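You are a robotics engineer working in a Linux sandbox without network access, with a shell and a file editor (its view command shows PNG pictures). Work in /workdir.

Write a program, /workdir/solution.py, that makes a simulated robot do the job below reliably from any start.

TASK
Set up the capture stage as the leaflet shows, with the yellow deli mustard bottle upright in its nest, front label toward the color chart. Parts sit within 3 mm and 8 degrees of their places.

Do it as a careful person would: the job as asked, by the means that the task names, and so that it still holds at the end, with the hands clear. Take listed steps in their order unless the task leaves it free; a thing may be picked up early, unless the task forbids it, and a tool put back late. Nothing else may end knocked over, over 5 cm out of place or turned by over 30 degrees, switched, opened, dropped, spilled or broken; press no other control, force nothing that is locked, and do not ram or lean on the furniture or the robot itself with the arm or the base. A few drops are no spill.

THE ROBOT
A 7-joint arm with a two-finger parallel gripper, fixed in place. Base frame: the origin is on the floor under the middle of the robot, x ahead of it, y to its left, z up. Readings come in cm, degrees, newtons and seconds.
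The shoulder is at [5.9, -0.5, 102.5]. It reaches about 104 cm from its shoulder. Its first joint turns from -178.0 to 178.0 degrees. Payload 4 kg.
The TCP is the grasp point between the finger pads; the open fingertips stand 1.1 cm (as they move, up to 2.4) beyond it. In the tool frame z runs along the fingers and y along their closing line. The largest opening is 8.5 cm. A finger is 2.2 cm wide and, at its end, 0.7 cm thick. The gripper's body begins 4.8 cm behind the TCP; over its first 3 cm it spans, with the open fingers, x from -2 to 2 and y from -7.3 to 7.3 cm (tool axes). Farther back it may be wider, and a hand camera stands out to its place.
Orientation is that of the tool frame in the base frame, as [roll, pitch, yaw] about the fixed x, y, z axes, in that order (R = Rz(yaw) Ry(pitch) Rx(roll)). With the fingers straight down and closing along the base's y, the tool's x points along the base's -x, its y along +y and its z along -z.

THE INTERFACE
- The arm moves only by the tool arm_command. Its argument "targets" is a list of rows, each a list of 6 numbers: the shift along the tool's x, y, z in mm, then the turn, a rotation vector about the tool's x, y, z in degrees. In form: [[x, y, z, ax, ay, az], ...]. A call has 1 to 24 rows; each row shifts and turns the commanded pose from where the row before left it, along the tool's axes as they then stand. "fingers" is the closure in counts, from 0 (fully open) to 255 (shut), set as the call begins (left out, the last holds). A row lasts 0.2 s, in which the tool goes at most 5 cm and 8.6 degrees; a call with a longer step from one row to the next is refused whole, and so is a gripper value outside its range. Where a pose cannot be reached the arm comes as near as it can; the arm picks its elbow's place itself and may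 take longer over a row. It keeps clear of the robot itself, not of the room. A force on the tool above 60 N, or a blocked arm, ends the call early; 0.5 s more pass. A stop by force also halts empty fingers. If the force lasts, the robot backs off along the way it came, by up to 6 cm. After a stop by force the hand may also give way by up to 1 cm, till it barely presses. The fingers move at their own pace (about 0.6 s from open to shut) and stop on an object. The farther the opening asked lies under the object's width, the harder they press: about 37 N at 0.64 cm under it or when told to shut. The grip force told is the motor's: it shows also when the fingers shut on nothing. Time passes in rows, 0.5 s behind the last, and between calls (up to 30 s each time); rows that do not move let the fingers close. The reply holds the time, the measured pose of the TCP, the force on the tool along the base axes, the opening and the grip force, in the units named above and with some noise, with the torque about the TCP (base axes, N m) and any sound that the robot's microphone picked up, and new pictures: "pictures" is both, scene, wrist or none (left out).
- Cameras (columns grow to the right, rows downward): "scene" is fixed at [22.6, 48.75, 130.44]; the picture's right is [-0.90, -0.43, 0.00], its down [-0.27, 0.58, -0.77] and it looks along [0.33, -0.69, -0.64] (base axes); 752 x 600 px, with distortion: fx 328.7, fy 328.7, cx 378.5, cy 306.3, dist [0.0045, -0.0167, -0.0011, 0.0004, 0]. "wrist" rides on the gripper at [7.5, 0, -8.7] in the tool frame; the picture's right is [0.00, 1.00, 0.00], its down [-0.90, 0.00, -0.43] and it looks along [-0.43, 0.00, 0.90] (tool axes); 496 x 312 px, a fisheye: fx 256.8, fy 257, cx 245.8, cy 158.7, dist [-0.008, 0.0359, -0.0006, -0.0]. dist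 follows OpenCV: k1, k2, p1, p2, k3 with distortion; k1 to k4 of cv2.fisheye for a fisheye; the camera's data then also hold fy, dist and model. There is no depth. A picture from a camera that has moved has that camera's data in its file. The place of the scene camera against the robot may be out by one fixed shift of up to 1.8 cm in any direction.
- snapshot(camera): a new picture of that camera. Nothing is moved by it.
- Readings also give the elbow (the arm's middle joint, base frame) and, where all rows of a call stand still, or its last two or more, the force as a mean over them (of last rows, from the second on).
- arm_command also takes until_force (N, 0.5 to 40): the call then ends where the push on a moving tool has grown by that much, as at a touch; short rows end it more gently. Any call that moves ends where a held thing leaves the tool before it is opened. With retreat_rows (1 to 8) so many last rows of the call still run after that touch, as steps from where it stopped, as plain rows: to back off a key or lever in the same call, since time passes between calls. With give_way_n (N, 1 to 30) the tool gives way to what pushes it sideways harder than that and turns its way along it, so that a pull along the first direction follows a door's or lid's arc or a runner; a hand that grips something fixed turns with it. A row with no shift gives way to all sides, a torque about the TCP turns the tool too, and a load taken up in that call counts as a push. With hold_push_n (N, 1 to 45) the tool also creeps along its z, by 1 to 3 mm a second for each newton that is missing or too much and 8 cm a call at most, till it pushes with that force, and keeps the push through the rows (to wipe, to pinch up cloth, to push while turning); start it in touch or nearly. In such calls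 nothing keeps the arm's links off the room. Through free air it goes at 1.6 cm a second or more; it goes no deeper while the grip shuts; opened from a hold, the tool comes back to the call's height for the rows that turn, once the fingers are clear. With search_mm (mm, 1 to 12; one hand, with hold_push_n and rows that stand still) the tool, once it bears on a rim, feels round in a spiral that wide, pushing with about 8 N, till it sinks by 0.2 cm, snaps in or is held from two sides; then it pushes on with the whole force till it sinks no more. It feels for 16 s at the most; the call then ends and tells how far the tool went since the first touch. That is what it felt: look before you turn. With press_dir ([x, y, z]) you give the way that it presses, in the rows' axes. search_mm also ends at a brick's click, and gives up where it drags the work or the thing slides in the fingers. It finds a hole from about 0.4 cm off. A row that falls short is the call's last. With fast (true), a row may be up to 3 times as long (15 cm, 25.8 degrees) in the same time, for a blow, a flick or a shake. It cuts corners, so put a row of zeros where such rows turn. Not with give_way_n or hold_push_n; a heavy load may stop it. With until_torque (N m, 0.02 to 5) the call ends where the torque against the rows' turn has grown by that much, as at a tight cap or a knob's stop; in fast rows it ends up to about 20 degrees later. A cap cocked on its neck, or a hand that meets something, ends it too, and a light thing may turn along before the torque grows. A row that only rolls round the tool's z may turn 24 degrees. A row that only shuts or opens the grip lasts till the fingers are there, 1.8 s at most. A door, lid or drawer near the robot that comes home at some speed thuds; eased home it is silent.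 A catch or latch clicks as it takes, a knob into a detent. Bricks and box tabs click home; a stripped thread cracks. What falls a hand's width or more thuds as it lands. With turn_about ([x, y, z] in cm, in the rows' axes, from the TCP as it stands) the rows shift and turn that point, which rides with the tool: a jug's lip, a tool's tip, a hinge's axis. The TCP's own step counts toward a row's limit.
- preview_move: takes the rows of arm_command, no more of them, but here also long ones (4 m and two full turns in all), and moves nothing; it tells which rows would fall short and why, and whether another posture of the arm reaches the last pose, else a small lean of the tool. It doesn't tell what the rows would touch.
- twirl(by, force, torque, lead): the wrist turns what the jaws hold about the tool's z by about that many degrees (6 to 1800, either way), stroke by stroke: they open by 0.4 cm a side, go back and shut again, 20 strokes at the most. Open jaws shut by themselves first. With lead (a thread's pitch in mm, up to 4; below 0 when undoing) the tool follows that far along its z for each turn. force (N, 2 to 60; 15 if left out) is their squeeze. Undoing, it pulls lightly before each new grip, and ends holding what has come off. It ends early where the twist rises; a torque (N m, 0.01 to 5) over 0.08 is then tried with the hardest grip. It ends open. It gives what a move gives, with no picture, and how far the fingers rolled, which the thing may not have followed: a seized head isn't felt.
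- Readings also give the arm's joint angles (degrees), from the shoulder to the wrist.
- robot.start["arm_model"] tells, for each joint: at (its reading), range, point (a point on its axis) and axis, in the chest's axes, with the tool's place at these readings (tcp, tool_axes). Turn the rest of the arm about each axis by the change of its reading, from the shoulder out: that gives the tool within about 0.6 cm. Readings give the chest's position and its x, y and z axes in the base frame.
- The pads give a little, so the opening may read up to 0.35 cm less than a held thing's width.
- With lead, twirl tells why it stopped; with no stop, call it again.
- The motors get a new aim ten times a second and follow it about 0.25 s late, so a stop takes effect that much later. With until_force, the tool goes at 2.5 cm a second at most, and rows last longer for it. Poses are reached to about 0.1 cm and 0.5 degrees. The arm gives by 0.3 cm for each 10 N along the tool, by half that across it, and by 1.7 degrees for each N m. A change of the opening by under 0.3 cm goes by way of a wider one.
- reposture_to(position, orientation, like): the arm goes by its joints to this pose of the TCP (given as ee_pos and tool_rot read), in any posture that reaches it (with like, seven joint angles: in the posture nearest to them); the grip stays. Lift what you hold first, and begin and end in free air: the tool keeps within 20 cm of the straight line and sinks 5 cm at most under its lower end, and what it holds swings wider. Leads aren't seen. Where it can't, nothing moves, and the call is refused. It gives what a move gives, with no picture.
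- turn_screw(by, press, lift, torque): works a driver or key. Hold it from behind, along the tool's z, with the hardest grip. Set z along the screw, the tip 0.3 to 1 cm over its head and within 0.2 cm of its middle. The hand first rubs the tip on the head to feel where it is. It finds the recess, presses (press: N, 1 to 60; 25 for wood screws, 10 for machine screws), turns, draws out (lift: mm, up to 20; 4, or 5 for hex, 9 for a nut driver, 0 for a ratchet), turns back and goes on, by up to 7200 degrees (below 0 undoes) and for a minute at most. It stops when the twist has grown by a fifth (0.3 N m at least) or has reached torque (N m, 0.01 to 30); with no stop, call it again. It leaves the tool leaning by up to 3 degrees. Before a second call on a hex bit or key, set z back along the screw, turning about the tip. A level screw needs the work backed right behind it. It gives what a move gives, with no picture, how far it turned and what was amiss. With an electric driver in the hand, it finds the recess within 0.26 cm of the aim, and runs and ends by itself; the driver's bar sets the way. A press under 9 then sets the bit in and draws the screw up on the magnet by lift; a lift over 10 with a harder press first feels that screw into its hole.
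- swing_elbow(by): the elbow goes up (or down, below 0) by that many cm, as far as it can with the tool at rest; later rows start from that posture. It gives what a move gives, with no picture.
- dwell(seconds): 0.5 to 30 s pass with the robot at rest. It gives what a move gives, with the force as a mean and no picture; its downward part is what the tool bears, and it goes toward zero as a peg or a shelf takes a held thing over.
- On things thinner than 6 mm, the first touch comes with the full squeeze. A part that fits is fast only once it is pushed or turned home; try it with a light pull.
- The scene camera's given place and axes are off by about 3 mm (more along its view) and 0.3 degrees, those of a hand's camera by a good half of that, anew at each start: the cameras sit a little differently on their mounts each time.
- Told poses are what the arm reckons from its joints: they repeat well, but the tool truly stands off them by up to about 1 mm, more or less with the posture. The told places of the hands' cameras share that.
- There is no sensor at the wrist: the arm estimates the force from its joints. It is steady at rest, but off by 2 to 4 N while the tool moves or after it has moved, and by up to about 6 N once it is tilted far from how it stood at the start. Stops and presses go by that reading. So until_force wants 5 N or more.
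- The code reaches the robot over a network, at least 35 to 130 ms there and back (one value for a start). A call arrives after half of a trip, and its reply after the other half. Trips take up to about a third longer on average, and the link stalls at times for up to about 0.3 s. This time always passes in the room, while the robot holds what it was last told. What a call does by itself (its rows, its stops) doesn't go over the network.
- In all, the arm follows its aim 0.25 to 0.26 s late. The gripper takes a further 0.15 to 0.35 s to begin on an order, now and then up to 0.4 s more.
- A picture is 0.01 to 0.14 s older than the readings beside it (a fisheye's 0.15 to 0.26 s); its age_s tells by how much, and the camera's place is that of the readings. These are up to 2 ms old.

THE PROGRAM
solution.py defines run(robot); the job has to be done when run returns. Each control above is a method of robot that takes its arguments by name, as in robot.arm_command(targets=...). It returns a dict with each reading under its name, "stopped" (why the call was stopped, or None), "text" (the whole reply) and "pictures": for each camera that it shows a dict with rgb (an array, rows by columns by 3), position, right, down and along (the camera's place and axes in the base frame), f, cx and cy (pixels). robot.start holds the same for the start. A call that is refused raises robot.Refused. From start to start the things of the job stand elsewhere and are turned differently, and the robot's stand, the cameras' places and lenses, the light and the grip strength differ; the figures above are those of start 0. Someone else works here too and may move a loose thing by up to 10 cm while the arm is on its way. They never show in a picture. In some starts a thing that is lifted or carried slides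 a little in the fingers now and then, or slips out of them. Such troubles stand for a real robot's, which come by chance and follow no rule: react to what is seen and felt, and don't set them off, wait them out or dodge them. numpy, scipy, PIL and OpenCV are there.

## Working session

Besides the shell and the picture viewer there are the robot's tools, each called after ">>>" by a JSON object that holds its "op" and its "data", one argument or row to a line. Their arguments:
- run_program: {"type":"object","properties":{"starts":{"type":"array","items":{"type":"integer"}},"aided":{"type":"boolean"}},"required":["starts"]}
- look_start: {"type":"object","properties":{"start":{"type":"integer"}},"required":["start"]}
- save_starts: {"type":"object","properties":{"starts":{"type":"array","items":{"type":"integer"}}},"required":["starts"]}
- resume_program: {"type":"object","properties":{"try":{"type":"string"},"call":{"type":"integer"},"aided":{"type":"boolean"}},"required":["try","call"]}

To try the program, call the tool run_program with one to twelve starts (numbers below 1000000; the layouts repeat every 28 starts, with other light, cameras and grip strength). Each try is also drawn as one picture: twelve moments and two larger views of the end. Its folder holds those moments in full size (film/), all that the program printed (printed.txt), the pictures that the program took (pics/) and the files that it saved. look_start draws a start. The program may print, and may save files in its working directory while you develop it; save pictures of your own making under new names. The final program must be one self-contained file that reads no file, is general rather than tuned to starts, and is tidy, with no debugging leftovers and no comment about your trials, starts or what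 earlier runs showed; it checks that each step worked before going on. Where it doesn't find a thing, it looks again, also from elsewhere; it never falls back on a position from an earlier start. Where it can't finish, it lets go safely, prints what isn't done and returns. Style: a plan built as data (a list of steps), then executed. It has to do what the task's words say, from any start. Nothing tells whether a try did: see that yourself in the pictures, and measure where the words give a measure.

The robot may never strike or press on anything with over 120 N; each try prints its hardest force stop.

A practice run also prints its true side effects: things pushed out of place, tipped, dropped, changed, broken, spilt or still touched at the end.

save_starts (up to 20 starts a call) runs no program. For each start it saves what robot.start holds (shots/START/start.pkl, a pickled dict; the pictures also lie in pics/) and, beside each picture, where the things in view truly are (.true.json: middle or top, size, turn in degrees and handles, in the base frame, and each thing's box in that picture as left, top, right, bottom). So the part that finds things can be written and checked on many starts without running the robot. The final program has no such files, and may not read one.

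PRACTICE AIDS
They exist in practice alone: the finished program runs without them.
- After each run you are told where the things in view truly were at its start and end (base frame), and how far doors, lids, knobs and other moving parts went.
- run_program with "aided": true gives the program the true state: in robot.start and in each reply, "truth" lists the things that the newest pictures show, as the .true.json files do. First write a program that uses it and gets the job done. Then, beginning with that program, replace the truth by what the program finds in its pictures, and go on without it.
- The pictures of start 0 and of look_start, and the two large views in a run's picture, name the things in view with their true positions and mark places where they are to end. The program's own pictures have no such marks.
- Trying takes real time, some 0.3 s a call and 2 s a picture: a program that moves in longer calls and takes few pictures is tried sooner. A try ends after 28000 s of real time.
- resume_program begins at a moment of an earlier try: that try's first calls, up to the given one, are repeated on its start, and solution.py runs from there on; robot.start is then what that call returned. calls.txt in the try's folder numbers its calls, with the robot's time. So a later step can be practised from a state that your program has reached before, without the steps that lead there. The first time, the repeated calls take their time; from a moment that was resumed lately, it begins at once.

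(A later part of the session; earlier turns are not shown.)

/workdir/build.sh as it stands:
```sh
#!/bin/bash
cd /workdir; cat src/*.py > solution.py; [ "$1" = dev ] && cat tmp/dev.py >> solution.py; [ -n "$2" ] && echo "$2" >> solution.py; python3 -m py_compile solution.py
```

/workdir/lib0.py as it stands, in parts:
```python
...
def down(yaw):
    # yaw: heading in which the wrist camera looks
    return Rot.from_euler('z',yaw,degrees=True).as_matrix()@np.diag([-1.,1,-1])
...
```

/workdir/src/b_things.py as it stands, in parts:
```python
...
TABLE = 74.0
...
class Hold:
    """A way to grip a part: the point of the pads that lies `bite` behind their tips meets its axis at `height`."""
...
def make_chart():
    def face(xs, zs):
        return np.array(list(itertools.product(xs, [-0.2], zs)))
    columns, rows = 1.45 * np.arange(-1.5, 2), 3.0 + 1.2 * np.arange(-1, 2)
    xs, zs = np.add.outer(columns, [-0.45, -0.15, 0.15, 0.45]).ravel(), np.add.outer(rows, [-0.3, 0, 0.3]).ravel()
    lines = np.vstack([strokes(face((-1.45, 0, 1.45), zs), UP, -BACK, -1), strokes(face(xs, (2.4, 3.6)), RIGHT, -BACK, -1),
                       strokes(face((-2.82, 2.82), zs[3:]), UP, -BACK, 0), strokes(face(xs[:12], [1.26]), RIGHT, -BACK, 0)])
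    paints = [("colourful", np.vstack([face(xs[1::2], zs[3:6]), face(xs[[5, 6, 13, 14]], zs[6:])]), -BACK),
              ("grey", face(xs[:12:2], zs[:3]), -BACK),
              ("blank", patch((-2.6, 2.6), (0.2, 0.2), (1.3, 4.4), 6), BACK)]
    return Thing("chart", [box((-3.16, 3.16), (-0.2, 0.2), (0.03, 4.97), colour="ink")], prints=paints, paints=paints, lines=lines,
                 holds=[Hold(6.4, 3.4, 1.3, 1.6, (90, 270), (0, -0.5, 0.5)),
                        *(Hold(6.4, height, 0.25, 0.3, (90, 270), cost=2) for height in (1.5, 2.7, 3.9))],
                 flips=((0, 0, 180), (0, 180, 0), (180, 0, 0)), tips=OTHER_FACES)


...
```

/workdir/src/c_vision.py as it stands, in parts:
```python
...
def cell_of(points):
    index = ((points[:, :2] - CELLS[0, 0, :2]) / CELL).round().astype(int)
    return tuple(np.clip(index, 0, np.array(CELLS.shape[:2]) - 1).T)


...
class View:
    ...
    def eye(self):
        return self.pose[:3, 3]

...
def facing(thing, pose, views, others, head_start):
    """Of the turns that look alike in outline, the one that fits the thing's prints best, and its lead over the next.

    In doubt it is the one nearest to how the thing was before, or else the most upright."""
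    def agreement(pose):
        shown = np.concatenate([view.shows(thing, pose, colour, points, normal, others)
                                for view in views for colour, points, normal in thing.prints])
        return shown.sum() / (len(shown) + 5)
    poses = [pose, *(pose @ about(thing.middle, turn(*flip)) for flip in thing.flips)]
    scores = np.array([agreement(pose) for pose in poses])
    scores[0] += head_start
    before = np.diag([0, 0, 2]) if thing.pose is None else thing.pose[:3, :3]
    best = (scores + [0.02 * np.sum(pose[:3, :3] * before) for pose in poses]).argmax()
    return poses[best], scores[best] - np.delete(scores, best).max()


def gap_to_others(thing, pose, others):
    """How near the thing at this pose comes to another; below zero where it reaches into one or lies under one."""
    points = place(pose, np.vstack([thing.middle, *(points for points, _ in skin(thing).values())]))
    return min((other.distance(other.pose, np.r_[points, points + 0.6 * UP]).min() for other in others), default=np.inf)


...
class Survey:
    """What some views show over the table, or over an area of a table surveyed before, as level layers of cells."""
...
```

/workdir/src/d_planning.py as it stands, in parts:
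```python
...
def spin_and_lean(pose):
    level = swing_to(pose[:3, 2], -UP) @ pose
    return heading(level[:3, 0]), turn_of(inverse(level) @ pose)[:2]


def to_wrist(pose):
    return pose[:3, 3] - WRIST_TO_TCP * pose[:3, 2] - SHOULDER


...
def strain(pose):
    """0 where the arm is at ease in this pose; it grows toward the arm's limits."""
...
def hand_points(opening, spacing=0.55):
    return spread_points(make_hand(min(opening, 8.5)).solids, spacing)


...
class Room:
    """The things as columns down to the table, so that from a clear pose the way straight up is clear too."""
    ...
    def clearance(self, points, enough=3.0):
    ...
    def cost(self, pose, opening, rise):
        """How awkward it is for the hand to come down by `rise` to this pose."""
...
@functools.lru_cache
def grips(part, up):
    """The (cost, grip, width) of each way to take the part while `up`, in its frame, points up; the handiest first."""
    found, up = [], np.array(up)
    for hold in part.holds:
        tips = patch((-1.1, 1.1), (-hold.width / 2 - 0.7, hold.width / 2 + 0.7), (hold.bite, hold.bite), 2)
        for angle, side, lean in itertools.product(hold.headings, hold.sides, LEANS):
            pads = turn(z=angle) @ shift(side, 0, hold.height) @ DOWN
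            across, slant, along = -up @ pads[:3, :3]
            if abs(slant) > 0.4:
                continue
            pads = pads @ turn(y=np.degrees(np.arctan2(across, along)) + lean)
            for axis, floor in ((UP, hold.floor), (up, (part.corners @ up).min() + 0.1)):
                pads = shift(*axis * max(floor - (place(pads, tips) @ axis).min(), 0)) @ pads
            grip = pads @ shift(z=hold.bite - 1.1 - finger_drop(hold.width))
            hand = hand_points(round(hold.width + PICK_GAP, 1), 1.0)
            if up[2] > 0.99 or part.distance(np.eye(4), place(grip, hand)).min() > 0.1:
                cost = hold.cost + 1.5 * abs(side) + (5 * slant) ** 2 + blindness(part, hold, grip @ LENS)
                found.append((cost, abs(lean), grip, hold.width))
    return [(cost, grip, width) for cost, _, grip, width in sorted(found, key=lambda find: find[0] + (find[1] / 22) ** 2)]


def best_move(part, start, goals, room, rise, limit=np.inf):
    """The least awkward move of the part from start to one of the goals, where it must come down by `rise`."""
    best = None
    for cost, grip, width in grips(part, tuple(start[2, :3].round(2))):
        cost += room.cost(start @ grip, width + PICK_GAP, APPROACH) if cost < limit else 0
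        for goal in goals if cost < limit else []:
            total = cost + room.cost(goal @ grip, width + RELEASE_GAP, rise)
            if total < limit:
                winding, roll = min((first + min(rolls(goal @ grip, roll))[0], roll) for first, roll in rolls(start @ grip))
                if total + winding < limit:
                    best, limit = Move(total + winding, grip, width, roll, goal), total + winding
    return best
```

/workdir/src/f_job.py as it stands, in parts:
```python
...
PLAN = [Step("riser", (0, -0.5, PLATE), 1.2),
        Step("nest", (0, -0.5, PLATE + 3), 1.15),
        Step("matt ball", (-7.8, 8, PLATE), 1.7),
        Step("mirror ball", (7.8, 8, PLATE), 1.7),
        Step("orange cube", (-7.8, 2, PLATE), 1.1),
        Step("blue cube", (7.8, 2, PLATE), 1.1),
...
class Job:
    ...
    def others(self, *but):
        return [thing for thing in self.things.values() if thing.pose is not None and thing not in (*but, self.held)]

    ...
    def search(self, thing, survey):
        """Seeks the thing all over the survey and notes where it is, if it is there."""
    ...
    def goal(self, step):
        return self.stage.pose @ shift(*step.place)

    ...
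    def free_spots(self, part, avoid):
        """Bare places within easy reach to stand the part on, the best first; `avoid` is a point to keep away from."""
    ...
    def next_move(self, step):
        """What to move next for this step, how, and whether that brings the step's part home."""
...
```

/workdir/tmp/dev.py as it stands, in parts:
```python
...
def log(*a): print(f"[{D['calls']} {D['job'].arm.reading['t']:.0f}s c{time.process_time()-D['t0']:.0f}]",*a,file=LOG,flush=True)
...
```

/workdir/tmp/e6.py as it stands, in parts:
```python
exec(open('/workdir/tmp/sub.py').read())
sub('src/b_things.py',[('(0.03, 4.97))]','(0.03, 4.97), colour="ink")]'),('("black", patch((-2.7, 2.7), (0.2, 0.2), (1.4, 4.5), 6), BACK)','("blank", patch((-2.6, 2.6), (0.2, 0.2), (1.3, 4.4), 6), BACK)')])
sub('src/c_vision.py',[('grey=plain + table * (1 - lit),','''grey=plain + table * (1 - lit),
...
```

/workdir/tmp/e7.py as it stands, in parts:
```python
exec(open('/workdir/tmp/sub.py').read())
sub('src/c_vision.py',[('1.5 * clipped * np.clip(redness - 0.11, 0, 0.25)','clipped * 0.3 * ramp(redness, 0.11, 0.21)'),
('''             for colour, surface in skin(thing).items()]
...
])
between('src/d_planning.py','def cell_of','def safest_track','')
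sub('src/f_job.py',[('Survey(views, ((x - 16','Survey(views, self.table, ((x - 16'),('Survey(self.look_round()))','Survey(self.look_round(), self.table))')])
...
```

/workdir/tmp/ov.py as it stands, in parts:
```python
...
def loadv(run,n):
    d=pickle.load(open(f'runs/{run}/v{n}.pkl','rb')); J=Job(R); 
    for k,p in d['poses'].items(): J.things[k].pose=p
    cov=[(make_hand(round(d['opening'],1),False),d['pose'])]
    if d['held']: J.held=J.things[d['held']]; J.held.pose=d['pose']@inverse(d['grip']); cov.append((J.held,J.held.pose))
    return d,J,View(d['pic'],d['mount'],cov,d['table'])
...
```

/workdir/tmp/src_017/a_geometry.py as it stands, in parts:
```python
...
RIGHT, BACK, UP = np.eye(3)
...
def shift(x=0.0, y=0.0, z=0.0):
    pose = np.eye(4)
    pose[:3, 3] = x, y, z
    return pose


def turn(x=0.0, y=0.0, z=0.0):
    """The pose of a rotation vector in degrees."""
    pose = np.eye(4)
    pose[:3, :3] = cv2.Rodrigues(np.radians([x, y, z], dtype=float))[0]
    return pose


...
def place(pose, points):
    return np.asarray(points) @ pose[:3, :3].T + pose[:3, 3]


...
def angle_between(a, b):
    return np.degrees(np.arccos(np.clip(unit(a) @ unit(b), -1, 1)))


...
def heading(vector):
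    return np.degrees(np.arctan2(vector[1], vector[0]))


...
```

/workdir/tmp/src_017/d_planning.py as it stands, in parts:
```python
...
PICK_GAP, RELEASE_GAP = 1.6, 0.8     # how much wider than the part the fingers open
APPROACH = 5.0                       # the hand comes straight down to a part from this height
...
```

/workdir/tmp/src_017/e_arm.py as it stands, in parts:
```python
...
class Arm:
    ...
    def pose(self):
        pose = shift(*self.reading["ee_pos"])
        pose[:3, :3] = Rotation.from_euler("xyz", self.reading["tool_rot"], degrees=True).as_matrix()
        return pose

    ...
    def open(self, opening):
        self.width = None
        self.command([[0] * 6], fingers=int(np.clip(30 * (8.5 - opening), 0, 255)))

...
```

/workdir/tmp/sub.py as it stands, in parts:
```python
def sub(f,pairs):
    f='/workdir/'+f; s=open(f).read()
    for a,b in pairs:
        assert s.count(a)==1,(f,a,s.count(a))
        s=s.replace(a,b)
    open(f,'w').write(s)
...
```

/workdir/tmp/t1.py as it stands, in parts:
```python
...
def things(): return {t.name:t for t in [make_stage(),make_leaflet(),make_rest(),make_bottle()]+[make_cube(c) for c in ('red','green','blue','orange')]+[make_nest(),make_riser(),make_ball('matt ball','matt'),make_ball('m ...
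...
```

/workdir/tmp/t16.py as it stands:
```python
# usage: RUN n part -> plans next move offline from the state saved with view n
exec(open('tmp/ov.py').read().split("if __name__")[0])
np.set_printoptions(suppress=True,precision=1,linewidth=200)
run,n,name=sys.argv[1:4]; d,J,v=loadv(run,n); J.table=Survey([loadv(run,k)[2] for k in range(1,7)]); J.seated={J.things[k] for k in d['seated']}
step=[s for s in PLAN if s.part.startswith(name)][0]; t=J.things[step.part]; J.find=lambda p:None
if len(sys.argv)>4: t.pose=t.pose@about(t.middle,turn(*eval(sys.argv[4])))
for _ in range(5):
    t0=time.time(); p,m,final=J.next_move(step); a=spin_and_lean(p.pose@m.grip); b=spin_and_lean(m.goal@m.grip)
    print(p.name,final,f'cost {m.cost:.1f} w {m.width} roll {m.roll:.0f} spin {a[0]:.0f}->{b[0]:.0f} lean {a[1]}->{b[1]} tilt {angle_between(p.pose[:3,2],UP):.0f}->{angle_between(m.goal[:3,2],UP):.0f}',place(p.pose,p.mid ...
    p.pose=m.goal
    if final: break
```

```bash
cd /workdir && cat > tmp/t17.py <<'E'
exec(open('tmp/t16.py').read().split("for _ in range(5)")[0])
room=Room(J.others(t)); G=grips(t,tuple(t.pose[2,:3].round(2))); print(len(G),'grips; up',t.pose[2,:3])
for c,g,w in G:
    P=t.pose@g; s=spin_and_lean(P); k=room.cost(P,w+PICK_GAP,APPROACH)
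    if k<np.inf or len(sys.argv)>5: print(f'{c:.1f}',g[:3,3],f'spin {s[0]:.0f}',s[1],f'strain {strain(P):.1f} reach {np.linalg.norm(to_wrist(P)):.0f} clear {room.clearance(place(P,hand_points(round(w+PICK_GAP,1)))):.2f} cost {k:.1f}')
print(J.free_spots(t,J.stage.pose[:3,3]))
E
python3 tmp/t17.py 018_start2 69 chart 0,180,0 all | head -70
```

```text
180 grips; up [ 0.   0.9 -0.4]
0.0 [0.  1.1 3. ] spin 179 [0.6 0.1] strain 0.0 reach 44 clear 1.04 cost 0.7
0.0 [0.  1.1 3. ] spin -1 [-0.6 -0.1] strain 0.0 reach 44 clear -0.36 cost inf
0.0 [0.  1.1 2.9] spin 179 [0.6 5.1] strain 0.0 reach 46 clear 0.78 cost 1.8
0.0 [0.  1.2 3. ] spin 179 [ 0.6 -4.9] strain 0.3 reach 41 clear 1.10 cost 0.9
0.0 [0.  1.2 3. ] spin -1 [-0.6  4.9] strain 0.3 reach 41 clear 0.10 cost inf
0.0 [0.  1.1 2.9] spin -1 [-0.6 -5.1] strain 0.0 reach 46 clear -1.27 cost inf
0.0 [0.  1.2 3. ] spin -1 [-0.6  9.9] strain 1.3 reach 38 clear 1.05 cost 2.2
0.0 [0.  1.2 2.8] spin -1 [ -0.6 -10.1] strain 0.0 reach 49 clear -2.09 cost inf
0.0 [0.  1.2 2.8] spin 179 [ 0.6 10.1] strain 0.0 reach 49 clear 0.69 cost 2.6
0.0 [0.  1.2 3. ] spin 179 [ 0.6 -9.9] strain 1.3 reach 38 clear 1.05 cost 2.2
0.0 [0.  1.3 3. ] spin -1 [-0.6 17.9] strain inf reach 34 clear 0.98 cost inf
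0.0 [0.  1.2 2.7] spin -1 [ -0.6 -18.1] strain 0.0 reach 53 clear -2.69 cost inf
0.0 [0.  1.2 2.7] spin 179 [ 0.6 18.1] strain 0.0 reach 53 clear -0.91 cost inf
0.0 [0.  1.3 3. ] spin 179 [  0.6 -17.9] strain inf reach 34 clear 0.98 cost inf
0.8 [0.  1.  2.8] spin -1 [-0.6 -0.1] strain 0.0 reach 44 clear -0.55 cost inf
0.8 [0.  1.1 3.1] spin -1 [-0.6 -0.1] strain 0.0 reach 43 clear -0.22 cost inf
0.8 [0.  1.1 3.1] spin 179 [0.6 0.1] strain 0.0 reach 43 clear 1.23 cost 0.3
0.8 [0.  1.  2.8] spin 179 [0.6 0.1] strain 0.0 reach 44 clear 0.86 cost 1.4
0.8 [0.  1.1 2.8] spin -1 [-0.6  4.9] strain 0.3 reach 41 clear -0.09 cost inf
0.8 [0.  1.1 2.7] spin -1 [-0.6 -5.1] strain 0.0 reach 46 clear -1.42 cost inf
0.8 [0.  1.2 3.2] spin -1 [-0.6  4.9] strain 0.4 reach 41 clear 0.29 cost 17.8
0.8 [0.  1.2 3.1] spin -1 [-0.6 -5.1] strain 0.0 reach 46 clear -1.13 cost inf
0.8 [0.  1.2 3.1] spin 179 [0.6 5.1] strain 0.0 reach 46 clear 0.90 cost 1.2
0.8 [0.  1.2 3.2] spin 179 [ 0.6 -4.9] strain 0.4 reach 41 clear 1.29 cost 0.6
0.8 [0.  1.1 2.7] spin 179 [0.6 5.1] strain 0.0 reach 46 clear 0.78 cost 1.8
0.8 [0.  1.1 2.8] spin 179 [ 0.6 -4.9] strain 0.3 reach 41 clear 0.91 cost 1.5
0.8 [0.  1.2 2.8] spin -1 [-0.6  9.9] strain 1.3 reach 39 clear 0.86 cost 2.8
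0.8 [0.  1.1 2.7] spin -1 [ -0.6 -10.1] strain 0.0 reach 49 clear -2.26 cost inf
0.8 [0.  1.3 3.2] spin -1 [-0.6  9.9] strain 1.4 reach 38 clear 1.24 cost 1.8
0.8 [0.  1.2 3. ] spin -1 [ -0.6 -10.1] strain 0.0 reach 49 clear -1.99 cost inf
0.8 [0.  1.2 3. ] spin 179 [ 0.6 10.1] strain 0.0 reach 49 clear 0.69 cost 2.6
0.8 [0.  1.3 3.2] spin 179 [ 0.6 -9.9] strain 1.4 reach 38 clear 1.24 cost 1.8
0.8 [0.  1.1 2.7] spin 179 [ 0.6 10.1] strain 0.0 reach 49 clear 0.70 cost 2.5
0.8 [0.  1.2 2.8] spin 179 [ 0.6 -9.9] strain 1.3 reach 39 clear 0.86 cost 2.8
0.0 [0.  1.4 3.1] spin -1 [-0.6 24.9] strain inf reach 31 clear 0.94 cost inf
0.0 [0.  1.2 2.7] spin -1 [ -0.6 -25.1] strain 0.0 reach 56 clear -2.70 cost inf
0.0 [0.  1.2 2.7] spin 179 [ 0.6 25.1] strain 0.0 reach 56 clear -1.00 cost inf
0.0 [0.  1.4 3.1] spin 179 [  0.6 -24.9] strain inf reach 31 clear 0.94 cost inf
0.8 [0.  1.3 2.8] spin -1 [-0.6 17.9] strain inf reach 35 clear 0.79 cost inf
0.8 [0.  1.2 2.6] spin -1 [ -0.6 -18.1] strain 0.0 reach 53 clear -2.75 cost inf
0.8 [0.  1.4 3.2] spin -1 [-0.6 17.9] strain inf reach 34 clear 1.16 cost inf
0.8 [0.  1.3 2.9] spin -1 [ -0.6 -18.1] strain 0.0 reach 53 clear -2.75 cost inf
0.8 [0.  1.3 2.9] spin 179 [ 0.6 18.1] strain 0.0 reach 53 clear -0.74 cost inf
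0.8 [0.  1.4 3.2] spin 179 [  0.6 -17.9] strain inf reach 34 clear 1.16 cost inf
0.8 [0.  1.2 2.6] spin 179 [ 0.6 18.1] strain 0.0 reach 53 clear -1.08 cost inf
0.8 [0.  1.3 2.8] spin 179 [  0.6 -17.9] strain inf reach 35 clear 0.79 cost inf
2.0 [0.  1.4 0.9] spin -1 [-0.6 -0.1] strain 0.0 reach 45 clear -1.19 cost inf
2.0 [0.  1.4 0.9] spin 179 [0.6 0.1] strain 0.0 reach 45 clear 0.50 cost 5.4
2.0 [0.  1.4 2.1] spin -1 [-0.6 -0.1] strain 0.0 reach 44 clear -0.66 cost inf
2.0 [0.  1.4 2.1] spin 179 [0.6 0.1] strain 0.0 reach 44 clear 0.52 cost 4.9
2.0 [0.  1.4 3.3] spin -1 [-0.6 -0.1] strain 0.0 reach 43 clear -0.42 cost inf
2.0 [0.  1.4 3.3] spin 179 [0.6 0.1] strain 0.0 reach 43 clear 1.51 cost 0.0
0.8 [0.  1.3 2.9] spin -1 [-0.6 24.9] strain inf reach 31 clear 0.75 cost inf
0.8 [0.  1.2 2.5] spin -1 [ -0.6 -25.1] strain 0.0 reach 57 clear -2.77 cost inf
0.8 [0.  1.5 3.2] spin -1 [-0.6 24.9] strain inf reach 31 clear 1.13 cost inf
0.8 [0.  1.3 2.8] spin -1 [ -0.6 -25.1] strain 0.0 reach 56 clear -2.73 cost inf
0.8 [0.  1.3 2.8] spin 179 [ 0.6 25.1] strain 0.0 reach 56 clear -0.81 cost inf
0.8 [0.  1.5 3.2] spin 179 [  0.6 -24.9] strain inf reach 31 clear 1.13 cost inf
0.8 [0.  1.2 2.5] spin 179 [ 0.6 25.1] strain 0.0 reach 57 clear -1.18 cost inf
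0.8 [0.  1.3 2.9] spin 179 [  0.6 -24.9] strain inf reach 31 clear 0.75 cost inf
2.0 [0.  1.5 1. ] spin -1 [-0.6  4.9] strain 0.0 reach 43 clear -0.42 cost inf
2.0 [0.  1.4 0.8] spin -1 [-0.6 -5.1] strain 0.0 reach 48 clear -1.99 cost inf
2.0 [0.  1.4 0.8] spin 179 [0.6 5.1] strain 0.0 reach 48 clear 0.41 cost 8.1
2.0 [0.  1.5 1. ] spin 179 [ 0.6 -4.9] strain 0.0 reach 43 clear 0.57 cost 3.9
2.0 [0.  1.5 2.2] spin -1 [-0.6  4.9] strain 0.1 reach 42 clear -0.46 cost inf
2.0 [0.  1.4 2. ] spin -1 [-0.6 -5.1] strain 0.0 reach 47 clear -1.51 cost inf
2.0 [0.  1.4 2. ] spin 179 [0.6 5.1] strain 0.0 reach 47 clear 0.50 cost 5.3
2.0 [0.  1.5 2.2] spin 179 [ 0.6 -4.9] strain 0.1 reach 42 clear 0.55 cost 4.4
2.0 [0.  1.5 3.4] spin -1 [-0.6  4.9] strain 0.4 reach 41 clear 0.65 cost 3.3
```

```bash
cd /workdir && python3 - <<'E'
exec(open('tmp/sub.py').read())
sub('src/d_planning.py',[('''    found, up = [], np.array(up)
''','''    found, up = [], np.array(up)
    square_up = max((lie[2, :3] for lie in (np.eye(4), *part.lies)), key=lambda axis: axis @ up)
'''),
('''            for axis, floor in ((UP, hold.floor), (up, (part.corners @ up).min() + 0.1)):
''','''            for axis, floor in (UP, hold.floor), *((axis, (part.corners @ axis).min() + 0.1) for axis in (square_up, up)):
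''')])
sub('src/b_things.py',[('''*(Hold(6.4, height, 0.25, 0.3, (90, 270), cost=2) for height in (1.5, 2.7, 3.9))''','''*(Hold(6.4, height, 1.0, 0.3, (90, 270), cost=2) for height in (1.3, 2.2))''')])
E
python3 tmp/t16.py 018_start2 69 chart; python3 tmp/t16.py 018_start2 69 chart 0,180,0
```

```text
chart False cost 8.6 w 6.4 roll 157 spin 179->150 lean [ 0.6 -4.9]->[ 0.  17.2] tilt 68->90 [48.6 11.4 75.1] -> [46.  42.  74.2] grip [0.  1.9 1.9] 1.3s
chart False cost 5.3 w 6.4 roll 134 spin 150->120 lean [ 0. 47.]->[ -0. -43.] tilt 90->0 [46.  42.  74.2] -> [46.  42.  76.5] grip [-0.   1.9  3.8] 0.2s
chart True cost 4.5 w 6.4 roll -92 spin -60->179 lean [ -0. -10.]->[  0. -10.] tilt 0->0 [46.  42.  76.5] -> [52.2 11.  77.9] grip [-0.  -0.6  3.9] 0.2s
chart False cost 6.9 w 6.4 roll 157 spin 179->150 lean [ 0.6 -4.9]->[-0.  17.2] tilt 112->90 [48.6 11.4 75.1] -> [46.  42.  74.2] grip [0.  1.9 3.3] 1.1s
chart False cost 5.6 w 6.4 roll -136 spin -30->-30 lean [ 0. 47.]->[ -0. -43.] tilt 90->0 [46.  42.  74.2] -> [46.  42.  76.5] grip [-0.   1.9  3.8] 0.3s
chart True cost 2.7 w 6.4 roll 89 spin 150->179 lean [ -0. -10.]->[  0. -10.] tilt 0->0 [46.  42.  76.5] -> [52.2 11.  77.9] grip [-0.  -0.6  3.9] 0.2s
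```

```bash
cd /workdir && ./build.sh dev "RESUME=('018_start2',61,'chart')"
```

```text
(no output)
```

>>> {"op": "resume_program", "data": {
  "try": "runs/018_start2",
  "call": 293,
  "aided": true
}}

```text
start 2: the program ran to its end; ended at 980 s after 193 calls; force stops 0; side effects: none; picture: runs/019_start2/film.png
truly, at the start (base frame, cm): capture stage middle [60.2, 10.9, 75.6], turned -91.0 degrees; riser block middle [50.6, -30.6, 76.0], turned 50.0 degrees; bottle nest middle [49.9, -8.9, 75.5], turned -89.0 degrees; deli mustard bottle middle [68.9, 32.4, 83.7], turned 60.0 degrees; red marker cube middle [43.2, 20.3, 75.5], turned -95.0 degrees; green marker cube middle [51.6, 35.7, 75.5], turned -161.0 degrees; blue marker cube middle [46.4, 7.1, 75.5], turned -155.0 degrees; orange marker cube middle [48.8, 29.5, 75.5], turned -161.0 degrees; matt reference ball middle [45.3, 1.3, 78.9], turned 164.0 degrees; mirror reference ball middle [72.7, -8.4, 78.9], turned 7.0 degrees; color chart middle [61.0, -6.6, 77.4], turned -82.0 degrees; plywood parts rest middle [61.9, -12.5, 75.0], turned -82.0 degrees
truly, at the end (base frame, cm): capture stage middle [60.2, 10.9, 75.6], turned -91.0 degrees; riser block middle [59.7, 10.9, 77.4], turned 90.0 degrees; bottle nest middle [59.7, 10.9, 79.9], turned -90.0 degrees; deli mustard bottle middle [59.9, 10.8, 89.3], turned -91.0 degrees; red marker cube middle [52.5, 18.9, 76.9], turned -91.0 degrees; green marker cube middle [52.3, 3.3, 76.9], turned 179.0 degrees; orange marker cube middle [62.3, 18.7, 76.9], turned 179.0 degrees; matt reference ball middle [68.2, 18.6, 80.3], turned 178.0 degrees; color chart middle [46.0, 42.1, 76.5], turned -150.0 degrees; small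 marker board middle [69.1, 40.5, 74.2], turned -93.0 degrees
chart: there is no way to grip it and bring it to its place
chart: there is no way to grip it and bring it to its place
chart: there is no way to grip it and bring it to its place
chart: there is no way to grip it and bring it to its place
chart: there is no way to grip it and bring it to its place
chart: there is no way to grip it and bring it to its place
chart: there is no way to grip it and bring it to its place
chart: there is no way to grip it and bring it to its place
chart: there is no way to grip it and bring it to its place
chart: giving up
Not done: chart.
```

```bash
cd /workdir && head -90 runs/019_start2/log.txt | cut -c1-200
```

```text
[293 525s c1] >> find chart
[293 525s c1] >> inspect chart
[295 527s c1] look 1 [44.82 13.59 91.7 ] J [  9  18 -31 122  51  40  82] op 8.48
[298 538s c1] look 2 [48.37  4.27 91.74] J [-10  20   2 115 -37  43 -81] op 8.48
[300 544s c2] look 3 [49.13 10.99 93.39] J [  6  19 -13 108  12  42 -26] op 8.48
[300 544s c8] confirm chart True [50.95 11.37 75.98] like 0.67 lead 0.00 err [-0.09 -0.11  0.  ] yaw 0.4 tilt 110.7/111
[302 553s c8] look 4 [45.63 11.37 91.91] J [  9  16 -13 115  13  38 -30] op 8.48
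[302 553s c8] confirm chart True [50.91 11.37 76.03] like 0.74 lead -0.02 err [-0.11 -0.12  0.01] yaw 0.7 tilt 111.5/111
[304 559s c9] look 5 [41.26 14.1  90.43] J [  3  20 -44 127  58  43  70] op 8.48
[304 559s c9] confirm chart True [50.9  11.38 76.08] like 0.79 lead -0.02 err [-0.11 -0.11  0.03] yaw 0.4 tilt 112.2/111
[307 571s c9] look 6 [44.81  4.63 90.42] J [-22  18 -13 122 -34  36 -83] op 8.48
[307 571s c9] confirm chart True [50.89 11.36 76.04] like 0.66 lead -0.03 err [-0.13 -0.11  0.01] yaw 0.2 tilt 111.9/111
[307 571s c11] MOVE chart False cost 7.0 w 6.4 roll 157 spin 179->150 lean [ 0.44 -5.23]->[-0.  16.7] [50.89 11.36 76.04] -> [48.17 40.75 74.2 ]
[312 586s c11] look 7 [47.16 11.41 81.67] J [-21  48 -59 112  60  51 109] op 7.99
[312 586s c11] confirm chart True [51.03 11.37 76.05] like 0.84 lead -0.05 err [ 0.01 -0.11  0.02] yaw 0.1 tilt 111.7/111
[314 589s c11]   feel True [0.   0.02 0.02] [-0.06  0.13  0.12] F [1.2, -1.4, 0.4]
[315 590s c11]   feel True [0.   0.09 0.02] [ 0.13 -0.37 -0.47] F [1.0, -0.2, -0.5]
[317 592s c11]   closed 6.41 30.0
[319 595s c11] look 8 [47.29 11.49 78.84] J [-18  51 -56 113  64  49 104] op 6.41
[319 595s c11]   grip True votes 0.82/127 in tool [-1.36 -0.01  1.83] err [ 0.12 -0.09 -0.05] yaw -0.1 tilt 116.0/111
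[319 595s c11] >> set_down 
[319 595s c11]   way 22 top 80.7 swing -29 strain 0.0 roll 156->123
[322 602s c11] look 9 [45.29 42.33 78.27] J [ 15  70 -56  66  34  69  90] op 6.35
[322 602s c11]   grip True votes 0.89/125 in tool [-1.41 -0.01  1.83] err [ 0.06 -0.12 -0.14] yaw 0.1 tilt 89.7/85
[324 605s c11]   feel True [-0.01  0.04  0.12] [-0.53 -0.02  0.08] F [-0.3, 1.9, 2.5]
[328 609s c11] look 10 [45.39 42.38 81.17] J [ 15  68 -57  65  33  72  89] op 8.05
[328 609s c11] confirm chart True [43.79 43.2  74.2 ] like 0.86 lead 0.16 err [-0.04 -0.14  0.  ] yaw -179.8 tilt 90.0/90
[331 619s c11] straighten [12.1, -2.0, -11.1, 110.9, 8.3, 43.9, -17.8]
[333 623s c11] look 11 [43.8  40.03 91.06] J [ 37  33 -16  90  15  47 -19] op 8.05
[333 623s c12] confirm chart True [43.68 43.23 74.2 ] like 0.61 lead 0.22 err [-0.15 -0.11  0.  ] yaw -179.9 tilt 90.0/90
[335 629s c12] look 12 [38.02 42.06 89.46] J [ 41  38 -38  98  58  58  72] op 8.05
[335 629s c12] confirm chart True [43.69 43.23 74.2 ] like 0.72 lead 0.21 err [-0.14 -0.11  0.  ] yaw -179.8 tilt 90.0/90
[338 638s c13] look 13 [47.26 34.29 89.46] J [ 25  35  -2  94 -31  48 -86] op 8.05
[338 638s c14] confirm chart True [43.69 43.24 74.2 ] like 0.59 lead 0.20 err [-0.15 -0.1   0.  ] yaw -179.9 tilt 90.0/90
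[338 638s c15] MOVE chart False cost 5.3 w 6.4 roll 134 spin 150->120 lean [ 0. 47.]->[ -0. -43.] [43.69 43.24 74.2 ] -> [46. 42. 74.]
[342 650s c15] look 14 [46.87 41.37 81.17] J [  8  86 -74  46  29  90 101] op 8.05
[342 650s c15] confirm chart True [43.89 43.18 74.2 ] like 0.46 lead 0.15 err [ 0.06 -0.16  0.  ] yaw -179.9 tilt 90.0/90
[344 654s c15]   feel True [-0.01 -0.    0.01] [ 0.14 -0.31  0.28] F [-2.2, 2.6, -1.5]
[345 655s c15]   feel True [ 0.04  0.01 -0.01] [-0.01  0.12 -0.25] F [-2.4, 3.4, -0.8]
[347 657s c15]   closed 6.41 29.5
[349 659s c15] look 15 [47.17 41.3  78.33] J [  9  88 -72  44  29  89 104] op 6.41
[349 659s c16]   grip True votes 0.95/118 in tool [-0.5  -0.04  2.29] err [ 0.09 -0.16  0.  ] yaw -179.8 tilt 90.2/90
[349 659s c16] >> set_down 
[349 659s c16]   way 14 top 79.9 swing -30 strain 0.1 roll 133->47
[351 664s c16] look 16 [45.02 43.68 79.83] J [ 56  74 -29  44  58 100  39] op 6.41
[351 664s c16]   grip True votes 0.98/118 in tool [-0.5  -0.05  2.41] err [-0.01 -0.07  0.1 ] yaw -179.8 tilt 0.2/180
[353 668s c16]   feel True [0.01 0.02 0.26] [-0.09 -0.    0.15] F [2.1, -2.0, 4.5]
[357 672s c16] look 17 [45.   43.79 82.67] J [ 57  72 -28  43  57 102  41] op 8.08
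[357 672s c16] confirm chart True [46.06 41.98 74.  ] like 0.95 lead 0.15 err [ 0.06 -0.12  0.  ] yaw -179.9 tilt 0.0/180
[360 676s c16] look 18 [40.11 46.94 91.7 ] J [ 49  54 -42  62  54  90  51] op 8.08
[360 676s c16] confirm chart True [45.97 42.02 74.  ] like 0.83 lead 0.29 err [-0.03 -0.08 -0.  ] yaw -179.9 tilt 0.0/180
[360 676s c17] MOVE chart True cost 4.5 w 6.4 roll -92 spin -60->179 lean [  0. -10.]->[  0. -10.] [45.97 42.02 74.  ] -> [52.22 11.02 75.38]
[365 686s c17] look 19 [46.29 41.54 82.91] J [  32   48  -16   77    3   53 -104] op 8.08
[365 686s c18] confirm chart True [45.89 42.14 78.97] like 0.91 lead 0.54 err [-0.11  0.04 -0.03] yaw 0.1 tilt 180.0/180
[365 686s c22] >> find chart
[365 686s c22] >> inspect chart
[368 694s c22] look 20 [49.79 35.5  91.78] J [ 12  44 -25  75  -8  64 -87] op 8.08
[371 703s c22] look 21 [40.   47.13 91.67] J [ 48  55 -45  62  56  92  50] op 8.08
[373 706s c22] look 22 [45.93 42.73 93.58] J [ 27  50 -46  63  34  80  12] op 8.08
[373 706s c22] confirm chart True [45.98 42.   78.97] like 0.73 lead 0.65 err [-0.02 -0.1  -0.03] yaw 0.2 tilt 180.0/180
[373 706s c22] EXC in next_move Trouble('there is no way to grip it and bring it to its place') t: 706.5 | ee_pos: [45.93, 42.73, 93.58] | tool_rot: [180.0, 0.2, 80.0] | wrist_force: [0.0, 0.2, -0.9] 
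[376 713s c22] straighten [13.1, -2.0, -10.4, 110.9, 8.8, 44.0, -18.2]
[376 713s c26] >> find chart
[376 713s c26] >> inspect chart
[378 722s c27] look 23 [49.89 35.33 91.78] J [ 22  42  -7  75 -22  66 -77] op 8.08
[381 731s c27] look 24 [40.04 47.01 91.79] J [ 53  51 -30  62  46  86  55] op 8.08
[383 734s c27] look 25 [46.08 42.55 93.52] J [ 33  46 -30  63  22  76  19] op 8.08
[383 734s c27] confirm chart True [45.96 42.01 78.97] like 0.72 lead 0.63 err [-0.04 -0.09 -0.03] yaw 0.2 tilt 180.0/180
[383 734s c27] EXC in next_move Trouble('there is no way to grip it and bring it to its place') t: 734.1 | ee_pos: [46.08, 42.55, 93.52] | tool_rot: [-180.0, 0.3, 79.9] | wrist_force: [0.9, -0.2, -0.6
[383 734s c27] >> look_again 
[387 740s c27] look 26 [ 44.04  42.88 106.94] J [ 45  22 -16  80  24  60 -46] op 8.08
[389 743s c27] look 27 [ 54.03  30.93 106.99] J [ 38  13  -5 102  39  32 -55] op 8.08
[391 747s c27] look 28 [ 53.91  -9.07 106.97] J [  4   0  19 118 -19  22  25] op 8.08
[393 750s c27] look 29 [ 43.99 -21.15 107.04] J [ -7   1  30 107 -13  50  30] op 8.08
[395 754s c28] look 30 [ 43.89  10.97 106.89] J [ 13  -4  -7 112   7  48 -17] op 8.08
[395 754s c33] >> find chart
[395 754s c33] >> inspect chart
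[397 763s c33] look 31 [49.78 35.28 91.84] J [ 19  42 -12  75 -19  66 -80] op 8.08
[400 772s c34] look 32 [40.04 47.01 91.69] J [ 51  52 -35  63  49  87  53] op 8.08
[402 776s c34] look 33 [46.   42.55 93.56] J [ 31  47 -35  63  25  77  18] op 8.08
[402 776s c34] confirm chart True [45.96 42.   78.97] like 0.74 lead 0.63 err [-0.04 -0.1  -0.03] yaw 0.2 tilt 180.0/180
[402 776s c34] EXC in next_move Trouble('there is no way to grip it and bring it to its place') t: 776.0 | ee_pos: [46.0, 42.55, 93.56] | tool_rot: [-179.7, 0.3, 79.9] | wrist_force: [0.7, -0.2, 0.7] 
[402 776s c38] >> find chart
[402 776s c38] >> inspect chart
[404 784s c38] look 34 [40.04 47.   91.71] J [ 51  52 -36  63  49  88  53] op 8.08
[407 793s c38] look 35 [49.79 35.27 91.74] J [ 19  42 -12  76 -19  65 -80] op 8.08
[409 796s c39] look 36 [44.63 34.36 91.76] J [  27   26   -4  104  -29   36 -109] op 8.08
[409 796s c39] confirm chart True [45.93 42.05 78.97] like 0.70 lead 0.78 err [-0.07 -0.05 -0.03] yaw 0.1 tilt 180.0/180
[409 796s c39] EXC in next_move Trouble('there is no way to grip it and bring it to its place') t: 795.7 | ee_pos: [44.63, 34.36, 91.76] | tool_rot: [179.9, 25.0, -99.7] | wrist_force: [-0.9, -1.0, 0.
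[409 796s c39] >> look_again 
```

```bash
cd /workdir && python3 - <<'E'
exec(open('tmp/sub.py').read())
sub('src/d_planning.py',[('''def grips(part, up):
    """The (cost, grip, width) of each way to take the part while `up`, in its frame, points up; the handiest first."""
    found, up = [], np.array(up)
    square_up = max((lie[2, :3] for lie in (np.eye(4), *part.lies)), key=lambda axis: axis @ up)
''','''def grips(part, up, goal_up):
    """The (cost, grip, width) of each way to take the part, the handiest first.

    `up` and `goal_up` are the directions in its frame that point up as it is taken and as it is put down."""
    found, up, goal_up = [], np.array(up), np.array(goal_up)
'''),
('for axis in (square_up, up))','for axis in (goal_up, up))'),
('''            if abs(slant) > 0.4:
                continue
            pads = pads @ turn(y=np.degrees(np.arctan2(across, along)) + lean)
''','''            pads = pads @ turn(y=np.degrees(np.arctan2(across, along)) + lean)
            if abs(slant) > 0.4 or goal_up @ pads[:3, 2] > -0.6:
                continue
'''),
('grips(part, tuple(start[2, :3].round(2)))','grips(part, *(tuple(pose[2, :3].round(2)) for pose in (start, goals[0])))')])
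sub('src/b_things.py',[('(0.2, 0.2), (1.3, 4.4), 6)','(0.2, 0.2), (0.9, 4.1), 6)')])
sub('src/c_vision.py',[('''    return poses[best], scores[best] - np.delete(scores, best).max()''','''    return poses[best], max(scores[best] - np.delete(scores, best).max(), 0)''')])
E
cat > tmp/t18.py <<'E'
# plans the whole way home for a part in each of its lies, at random free places, in the state just before its step
exec(open('tmp/ov.py').read().split("if __name__")[0])
import re
np.set_printoptions(suppress=True,precision=1,linewidth=200)
rng=np.random.default_rng(int(sys.argv[2])); names=sys.argv[3:] or ['riser','nest','matt ball','orange cube','bottle','chart']
run=sys.argv[1]; L=open(f'runs/{run}/log.txt').read(); table=Survey([loadv(run,k)[2] for k in range(1,7)])
for name in names:
    n=re.search(r'MOVE '+name+r' True.*?look (\d+)',L,re.S).group(1); step=[s for s in PLAN if s.part==name][0]
    d,J,v=loadv(run,n); J.table=table; J.seated={J.things[k] for k in d['seated']}; J.find=lambda p:None; t=J.things[name]; st=J.stage.pose[:3,3]
    for lie in t.lies*(1+3*(len(t.lies)<3)):
        for k,p in d['poses'].items(): J.things[k].pose=p
        while 1:
            a=rng.uniform(0,6.28); r=rng.uniform(12,28); P=shift(st[0]+r*np.cos(a),st[1]+r*np.sin(a),TABLE)@turn(z=rng.uniform(0,360))@lie
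            if table.table_top[cell_of(P[None,:3,3])][0] and 42<P[0,3]<75 and gap_to_others(t,P,J.others(t))>0.5: break
        t.pose=P; out=[]; t0=time.time()
        try:
            for _ in range(6):
                p,m,final=J.next_move(step); out.append(f"{'' if p is t else p.name} {angle_between(m.goal[:3,2],UP):.0f}°c{m.cost:.0f}"); p.pose=m.goal
                if final: break
        except Trouble: out.append('NO WAY')
        print(name,'up',lie[2,:3].round(1)+0,place(P,t.middle)[:2],f'yaw {heading(P[:3,0]):.0f}',*out,f'{time.time()-t0:.0f}s',flush=True)
E
(python3 tmp/t18.py 018_start20 0 > tmp/o1.txt &  python3 tmp/t18.py 018_start12 1 > tmp/o2.txt; wait); cat tmp/o1.txt tmp/o2.txt
```

```text
riser up [0. 1. 0.] [46.4 -8.6] yaw -164  90°c10  0°c6  0°c0 1s
riser up [ 0. -1.  0.] [59.2 24. ] yaw 10  0°c13  0°c2 2s
riser up [-1.  0.  0.] [50.5 -3.6] yaw 141  90°c8  0°c6  0°c0 1s
riser up [1. 0. 0.] [45.5 16.1] yaw -2  90°c10  0°c8  0°c2 2s
riser up [ 0.  0. -1.] [59.9 26.9] yaw 19 NO WAY 6s
nest up [0. 1. 0.] [59.2 21.4] yaw -49 NO WAY 0s
nest up [ 0. -1.  0.] [ 53.7 -14.4] yaw 60 NO WAY 0s
nest up [-1.  0.  0.] [44.  22.4] yaw -158  90°c11  0°c11  0°c4 3s
nest up [1. 0. 0.] [51.7 -8.7] yaw 59  0°c7  0°c3 0s
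nest up [ 0.  0. -1.] [45.5 11.1] yaw 104 NO WAY 3s
matt ball up [-1.   0.   0.1] [ 50.1 -15.9] yaw 23  0°c14  0°c0 3s
matt ball up [-1.   0.   0.1] [ 58.7 -17.6] yaw -72 mirror ball 0°c1  0°c6  0°c0 3s
matt ball up [-1.   0.   0.1] [79.1 18.2] yaw 0  83°c13  0°c6  0°c0 3s
matt ball up [-1.   0.   0.1] [60.  -9.8] yaw -84  83°c5  0°c5  0°c0 2s
orange cube up [0. 1. 0.] [ 59.9 -14.4] yaw -63  90°c6  0°c5  0°c9 3s
orange cube up [ 0. -1.  0.] [ 65.3 -12.9] yaw -148  90°c8  0°c5  0°c9 3s
orange cube up [-1.  0.  0.] [ 59.2 -10.2] yaw 63  0°c20  0°c9 2s
orange cube up [1. 0. 0.] [56.9 -9.7] yaw 119  0°c5  0°c9 2s
orange cube up [ 0.  0. -1.] [ 60.3 -15.7] yaw 40  90°c12  0°c5  0°c9 7s
bottle up [0. 1. 0.] [43.  23.3] yaw -27  90°c7  0°c7  0°c3 1s
bottle up [ 0. -1.  0.] [46.2  3.8] yaw 15  0°c5  0°c1 1s
bottle up [0. 1. 0.] [40.3 11.4] yaw -115  0°c8  0°c1 1s
bottle up [ 0. -1.  0.] [ 59.1 -20.9] yaw -153  90°c6  0°c5  0°c1 2s
bottle up [0. 1. 0.] [ 53.5 -15.2] yaw 40  90°c6  0°c5  0°c1 1s
bottle up [ 0. -1.  0.] [51.7 -7. ] yaw -139  0°c6  0°c1 1s
bottle up [0. 1. 0.] [ 57.5 -13.9] yaw -96  90°c6  0°c5  0°c1 1s
bottle up [ 0. -1.  0.] [ 58.8 -18.6] yaw -116  90°c6  0°c5  0°c1 1s
chart up [0. 1. 0.] [50.6 21.7] yaw -157  0°c7 NO WAY 2s
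chart up [ 0. -1.  0.] [51.4 22.4] yaw -170  0°c9  0°c5 0s
chart up [-1.  0.  0.] [51.4 23.6] yaw -117 NO WAY 0s
chart up [1. 0. 0.] [48.  -0.4] yaw -135 NO WAY 0s
chart up [ 0.  0. -1.] [50.4 -3.4] yaw -71 NO WAY 2s
riser up [0. 1. 0.] [67.8 17.7] yaw 152  90°c10  0°c7  0°c1 1s
riser up [ 0. -1.  0.] [71.6 28.2] yaw 165  0°c7  0°c0 0s
riser up [-1.  0.  0.] [72.3 31.6] yaw -53 NO WAY 0s
riser up [1. 0. 0.] [68.4  3.2] yaw 170  90°c10  0°c8  0°c1 0s
riser up [ 0.  0. -1.] [65.8 19.8] yaw -6 NO WAY 6s
nest up [0. 1. 0.] [67.9 23.7] yaw 152 NO WAY 0s
nest up [ 0. -1.  0.] [48.2  0.9] yaw 155 NO WAY 0s
nest up [-1.  0.  0.] [66.5  6.7] yaw -68  0°c8  0°c4 0s
nest up [1. 0. 0.] [67.6 22.7] yaw 92  0°c7  0°c4 0s
nest up [ 0.  0. -1.] [66.1 30.2] yaw 95  90°c12  0°c5  0°c2 2s
matt ball up [-1.   0.   0.1] [39.1 37.5] yaw 132  0°c5  0°c0 1s
matt ball up [-1.   0.   0.1] [69.7 19. ] yaw 106  0°c6  0°c0 1s
matt ball up [-1.   0.   0.1] [51.5  4. ] yaw 75  0°c14  0°c0 2s
matt ball up [-1.   0.   0.1] [67.9 22.9] yaw -54  0°c15  0°c0 2s
orange cube up [0. 1. 0.] [66.9  4.9] yaw -143  90°c7  0°c7  0°c10 9s
orange cube up [ 0. -1.  0.] [66.3 26.3] yaw -117  90°c8  0°c7  0°c11 8s
orange cube up [-1.  0.  0.] [48.3  7.1] yaw 48  90°c6  0°c6  0°c10 10s
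orange cube up [1. 0. 0.] [65.8 27.4] yaw 69  90°c9  0°c7  0°c11 9s
orange cube up [ 0.  0. -1.] [66.8  0.8] yaw -172  90°c16  0°c7  0°c10 7s
bottle up [0. 1. 0.] [68.8 29.4] yaw -158  0°c9  0°c2 1s
bottle up [ 0. -1.  0.] [69.7 44.3] yaw 1  90°c12  0°c7  0°c2 1s
bottle up [0. 1. 0.] [47.8 -2.4] yaw 18  0°c5  0°c1 1s
bottle up [ 0. -1.  0.] [38.6 39.1] yaw 133  90°c11  0°c9  0°c6 0s
bottle up [0. 1. 0.] [37.5 38.6] yaw -34  90°c12  0°c11  0°c13  0°c7 0s
bottle up [ 0. -1.  0.] [42.4 44.7] yaw 13  90°c10  0°c11  0°c7 0s
bottle up [0. 1. 0.] [33.6 38. ] yaw -88  0°c10  0°c11  0°c6 0s
bottle up [ 0. -1.  0.] [45.5 -2. ] yaw 98  90°c6  0°c5  0°c1 1s
chart up [0. 1. 0.] [68.4 45.1] yaw 96 NO WAY 0s
chart up [ 0. -1.  0.] [72.3  6.5] yaw 9 NO WAY 0s
chart up [-1.  0.  0.] [68.9 24.2] yaw -25 NO WAY 0s
chart up [1. 0. 0.] [45.5 39.6] yaw 69 NO WAY 0s
chart up [ 0.  0. -1.] [70.6 17.2] yaw -161  90°c13  0°c9  0°c4  0°c2 4s
```

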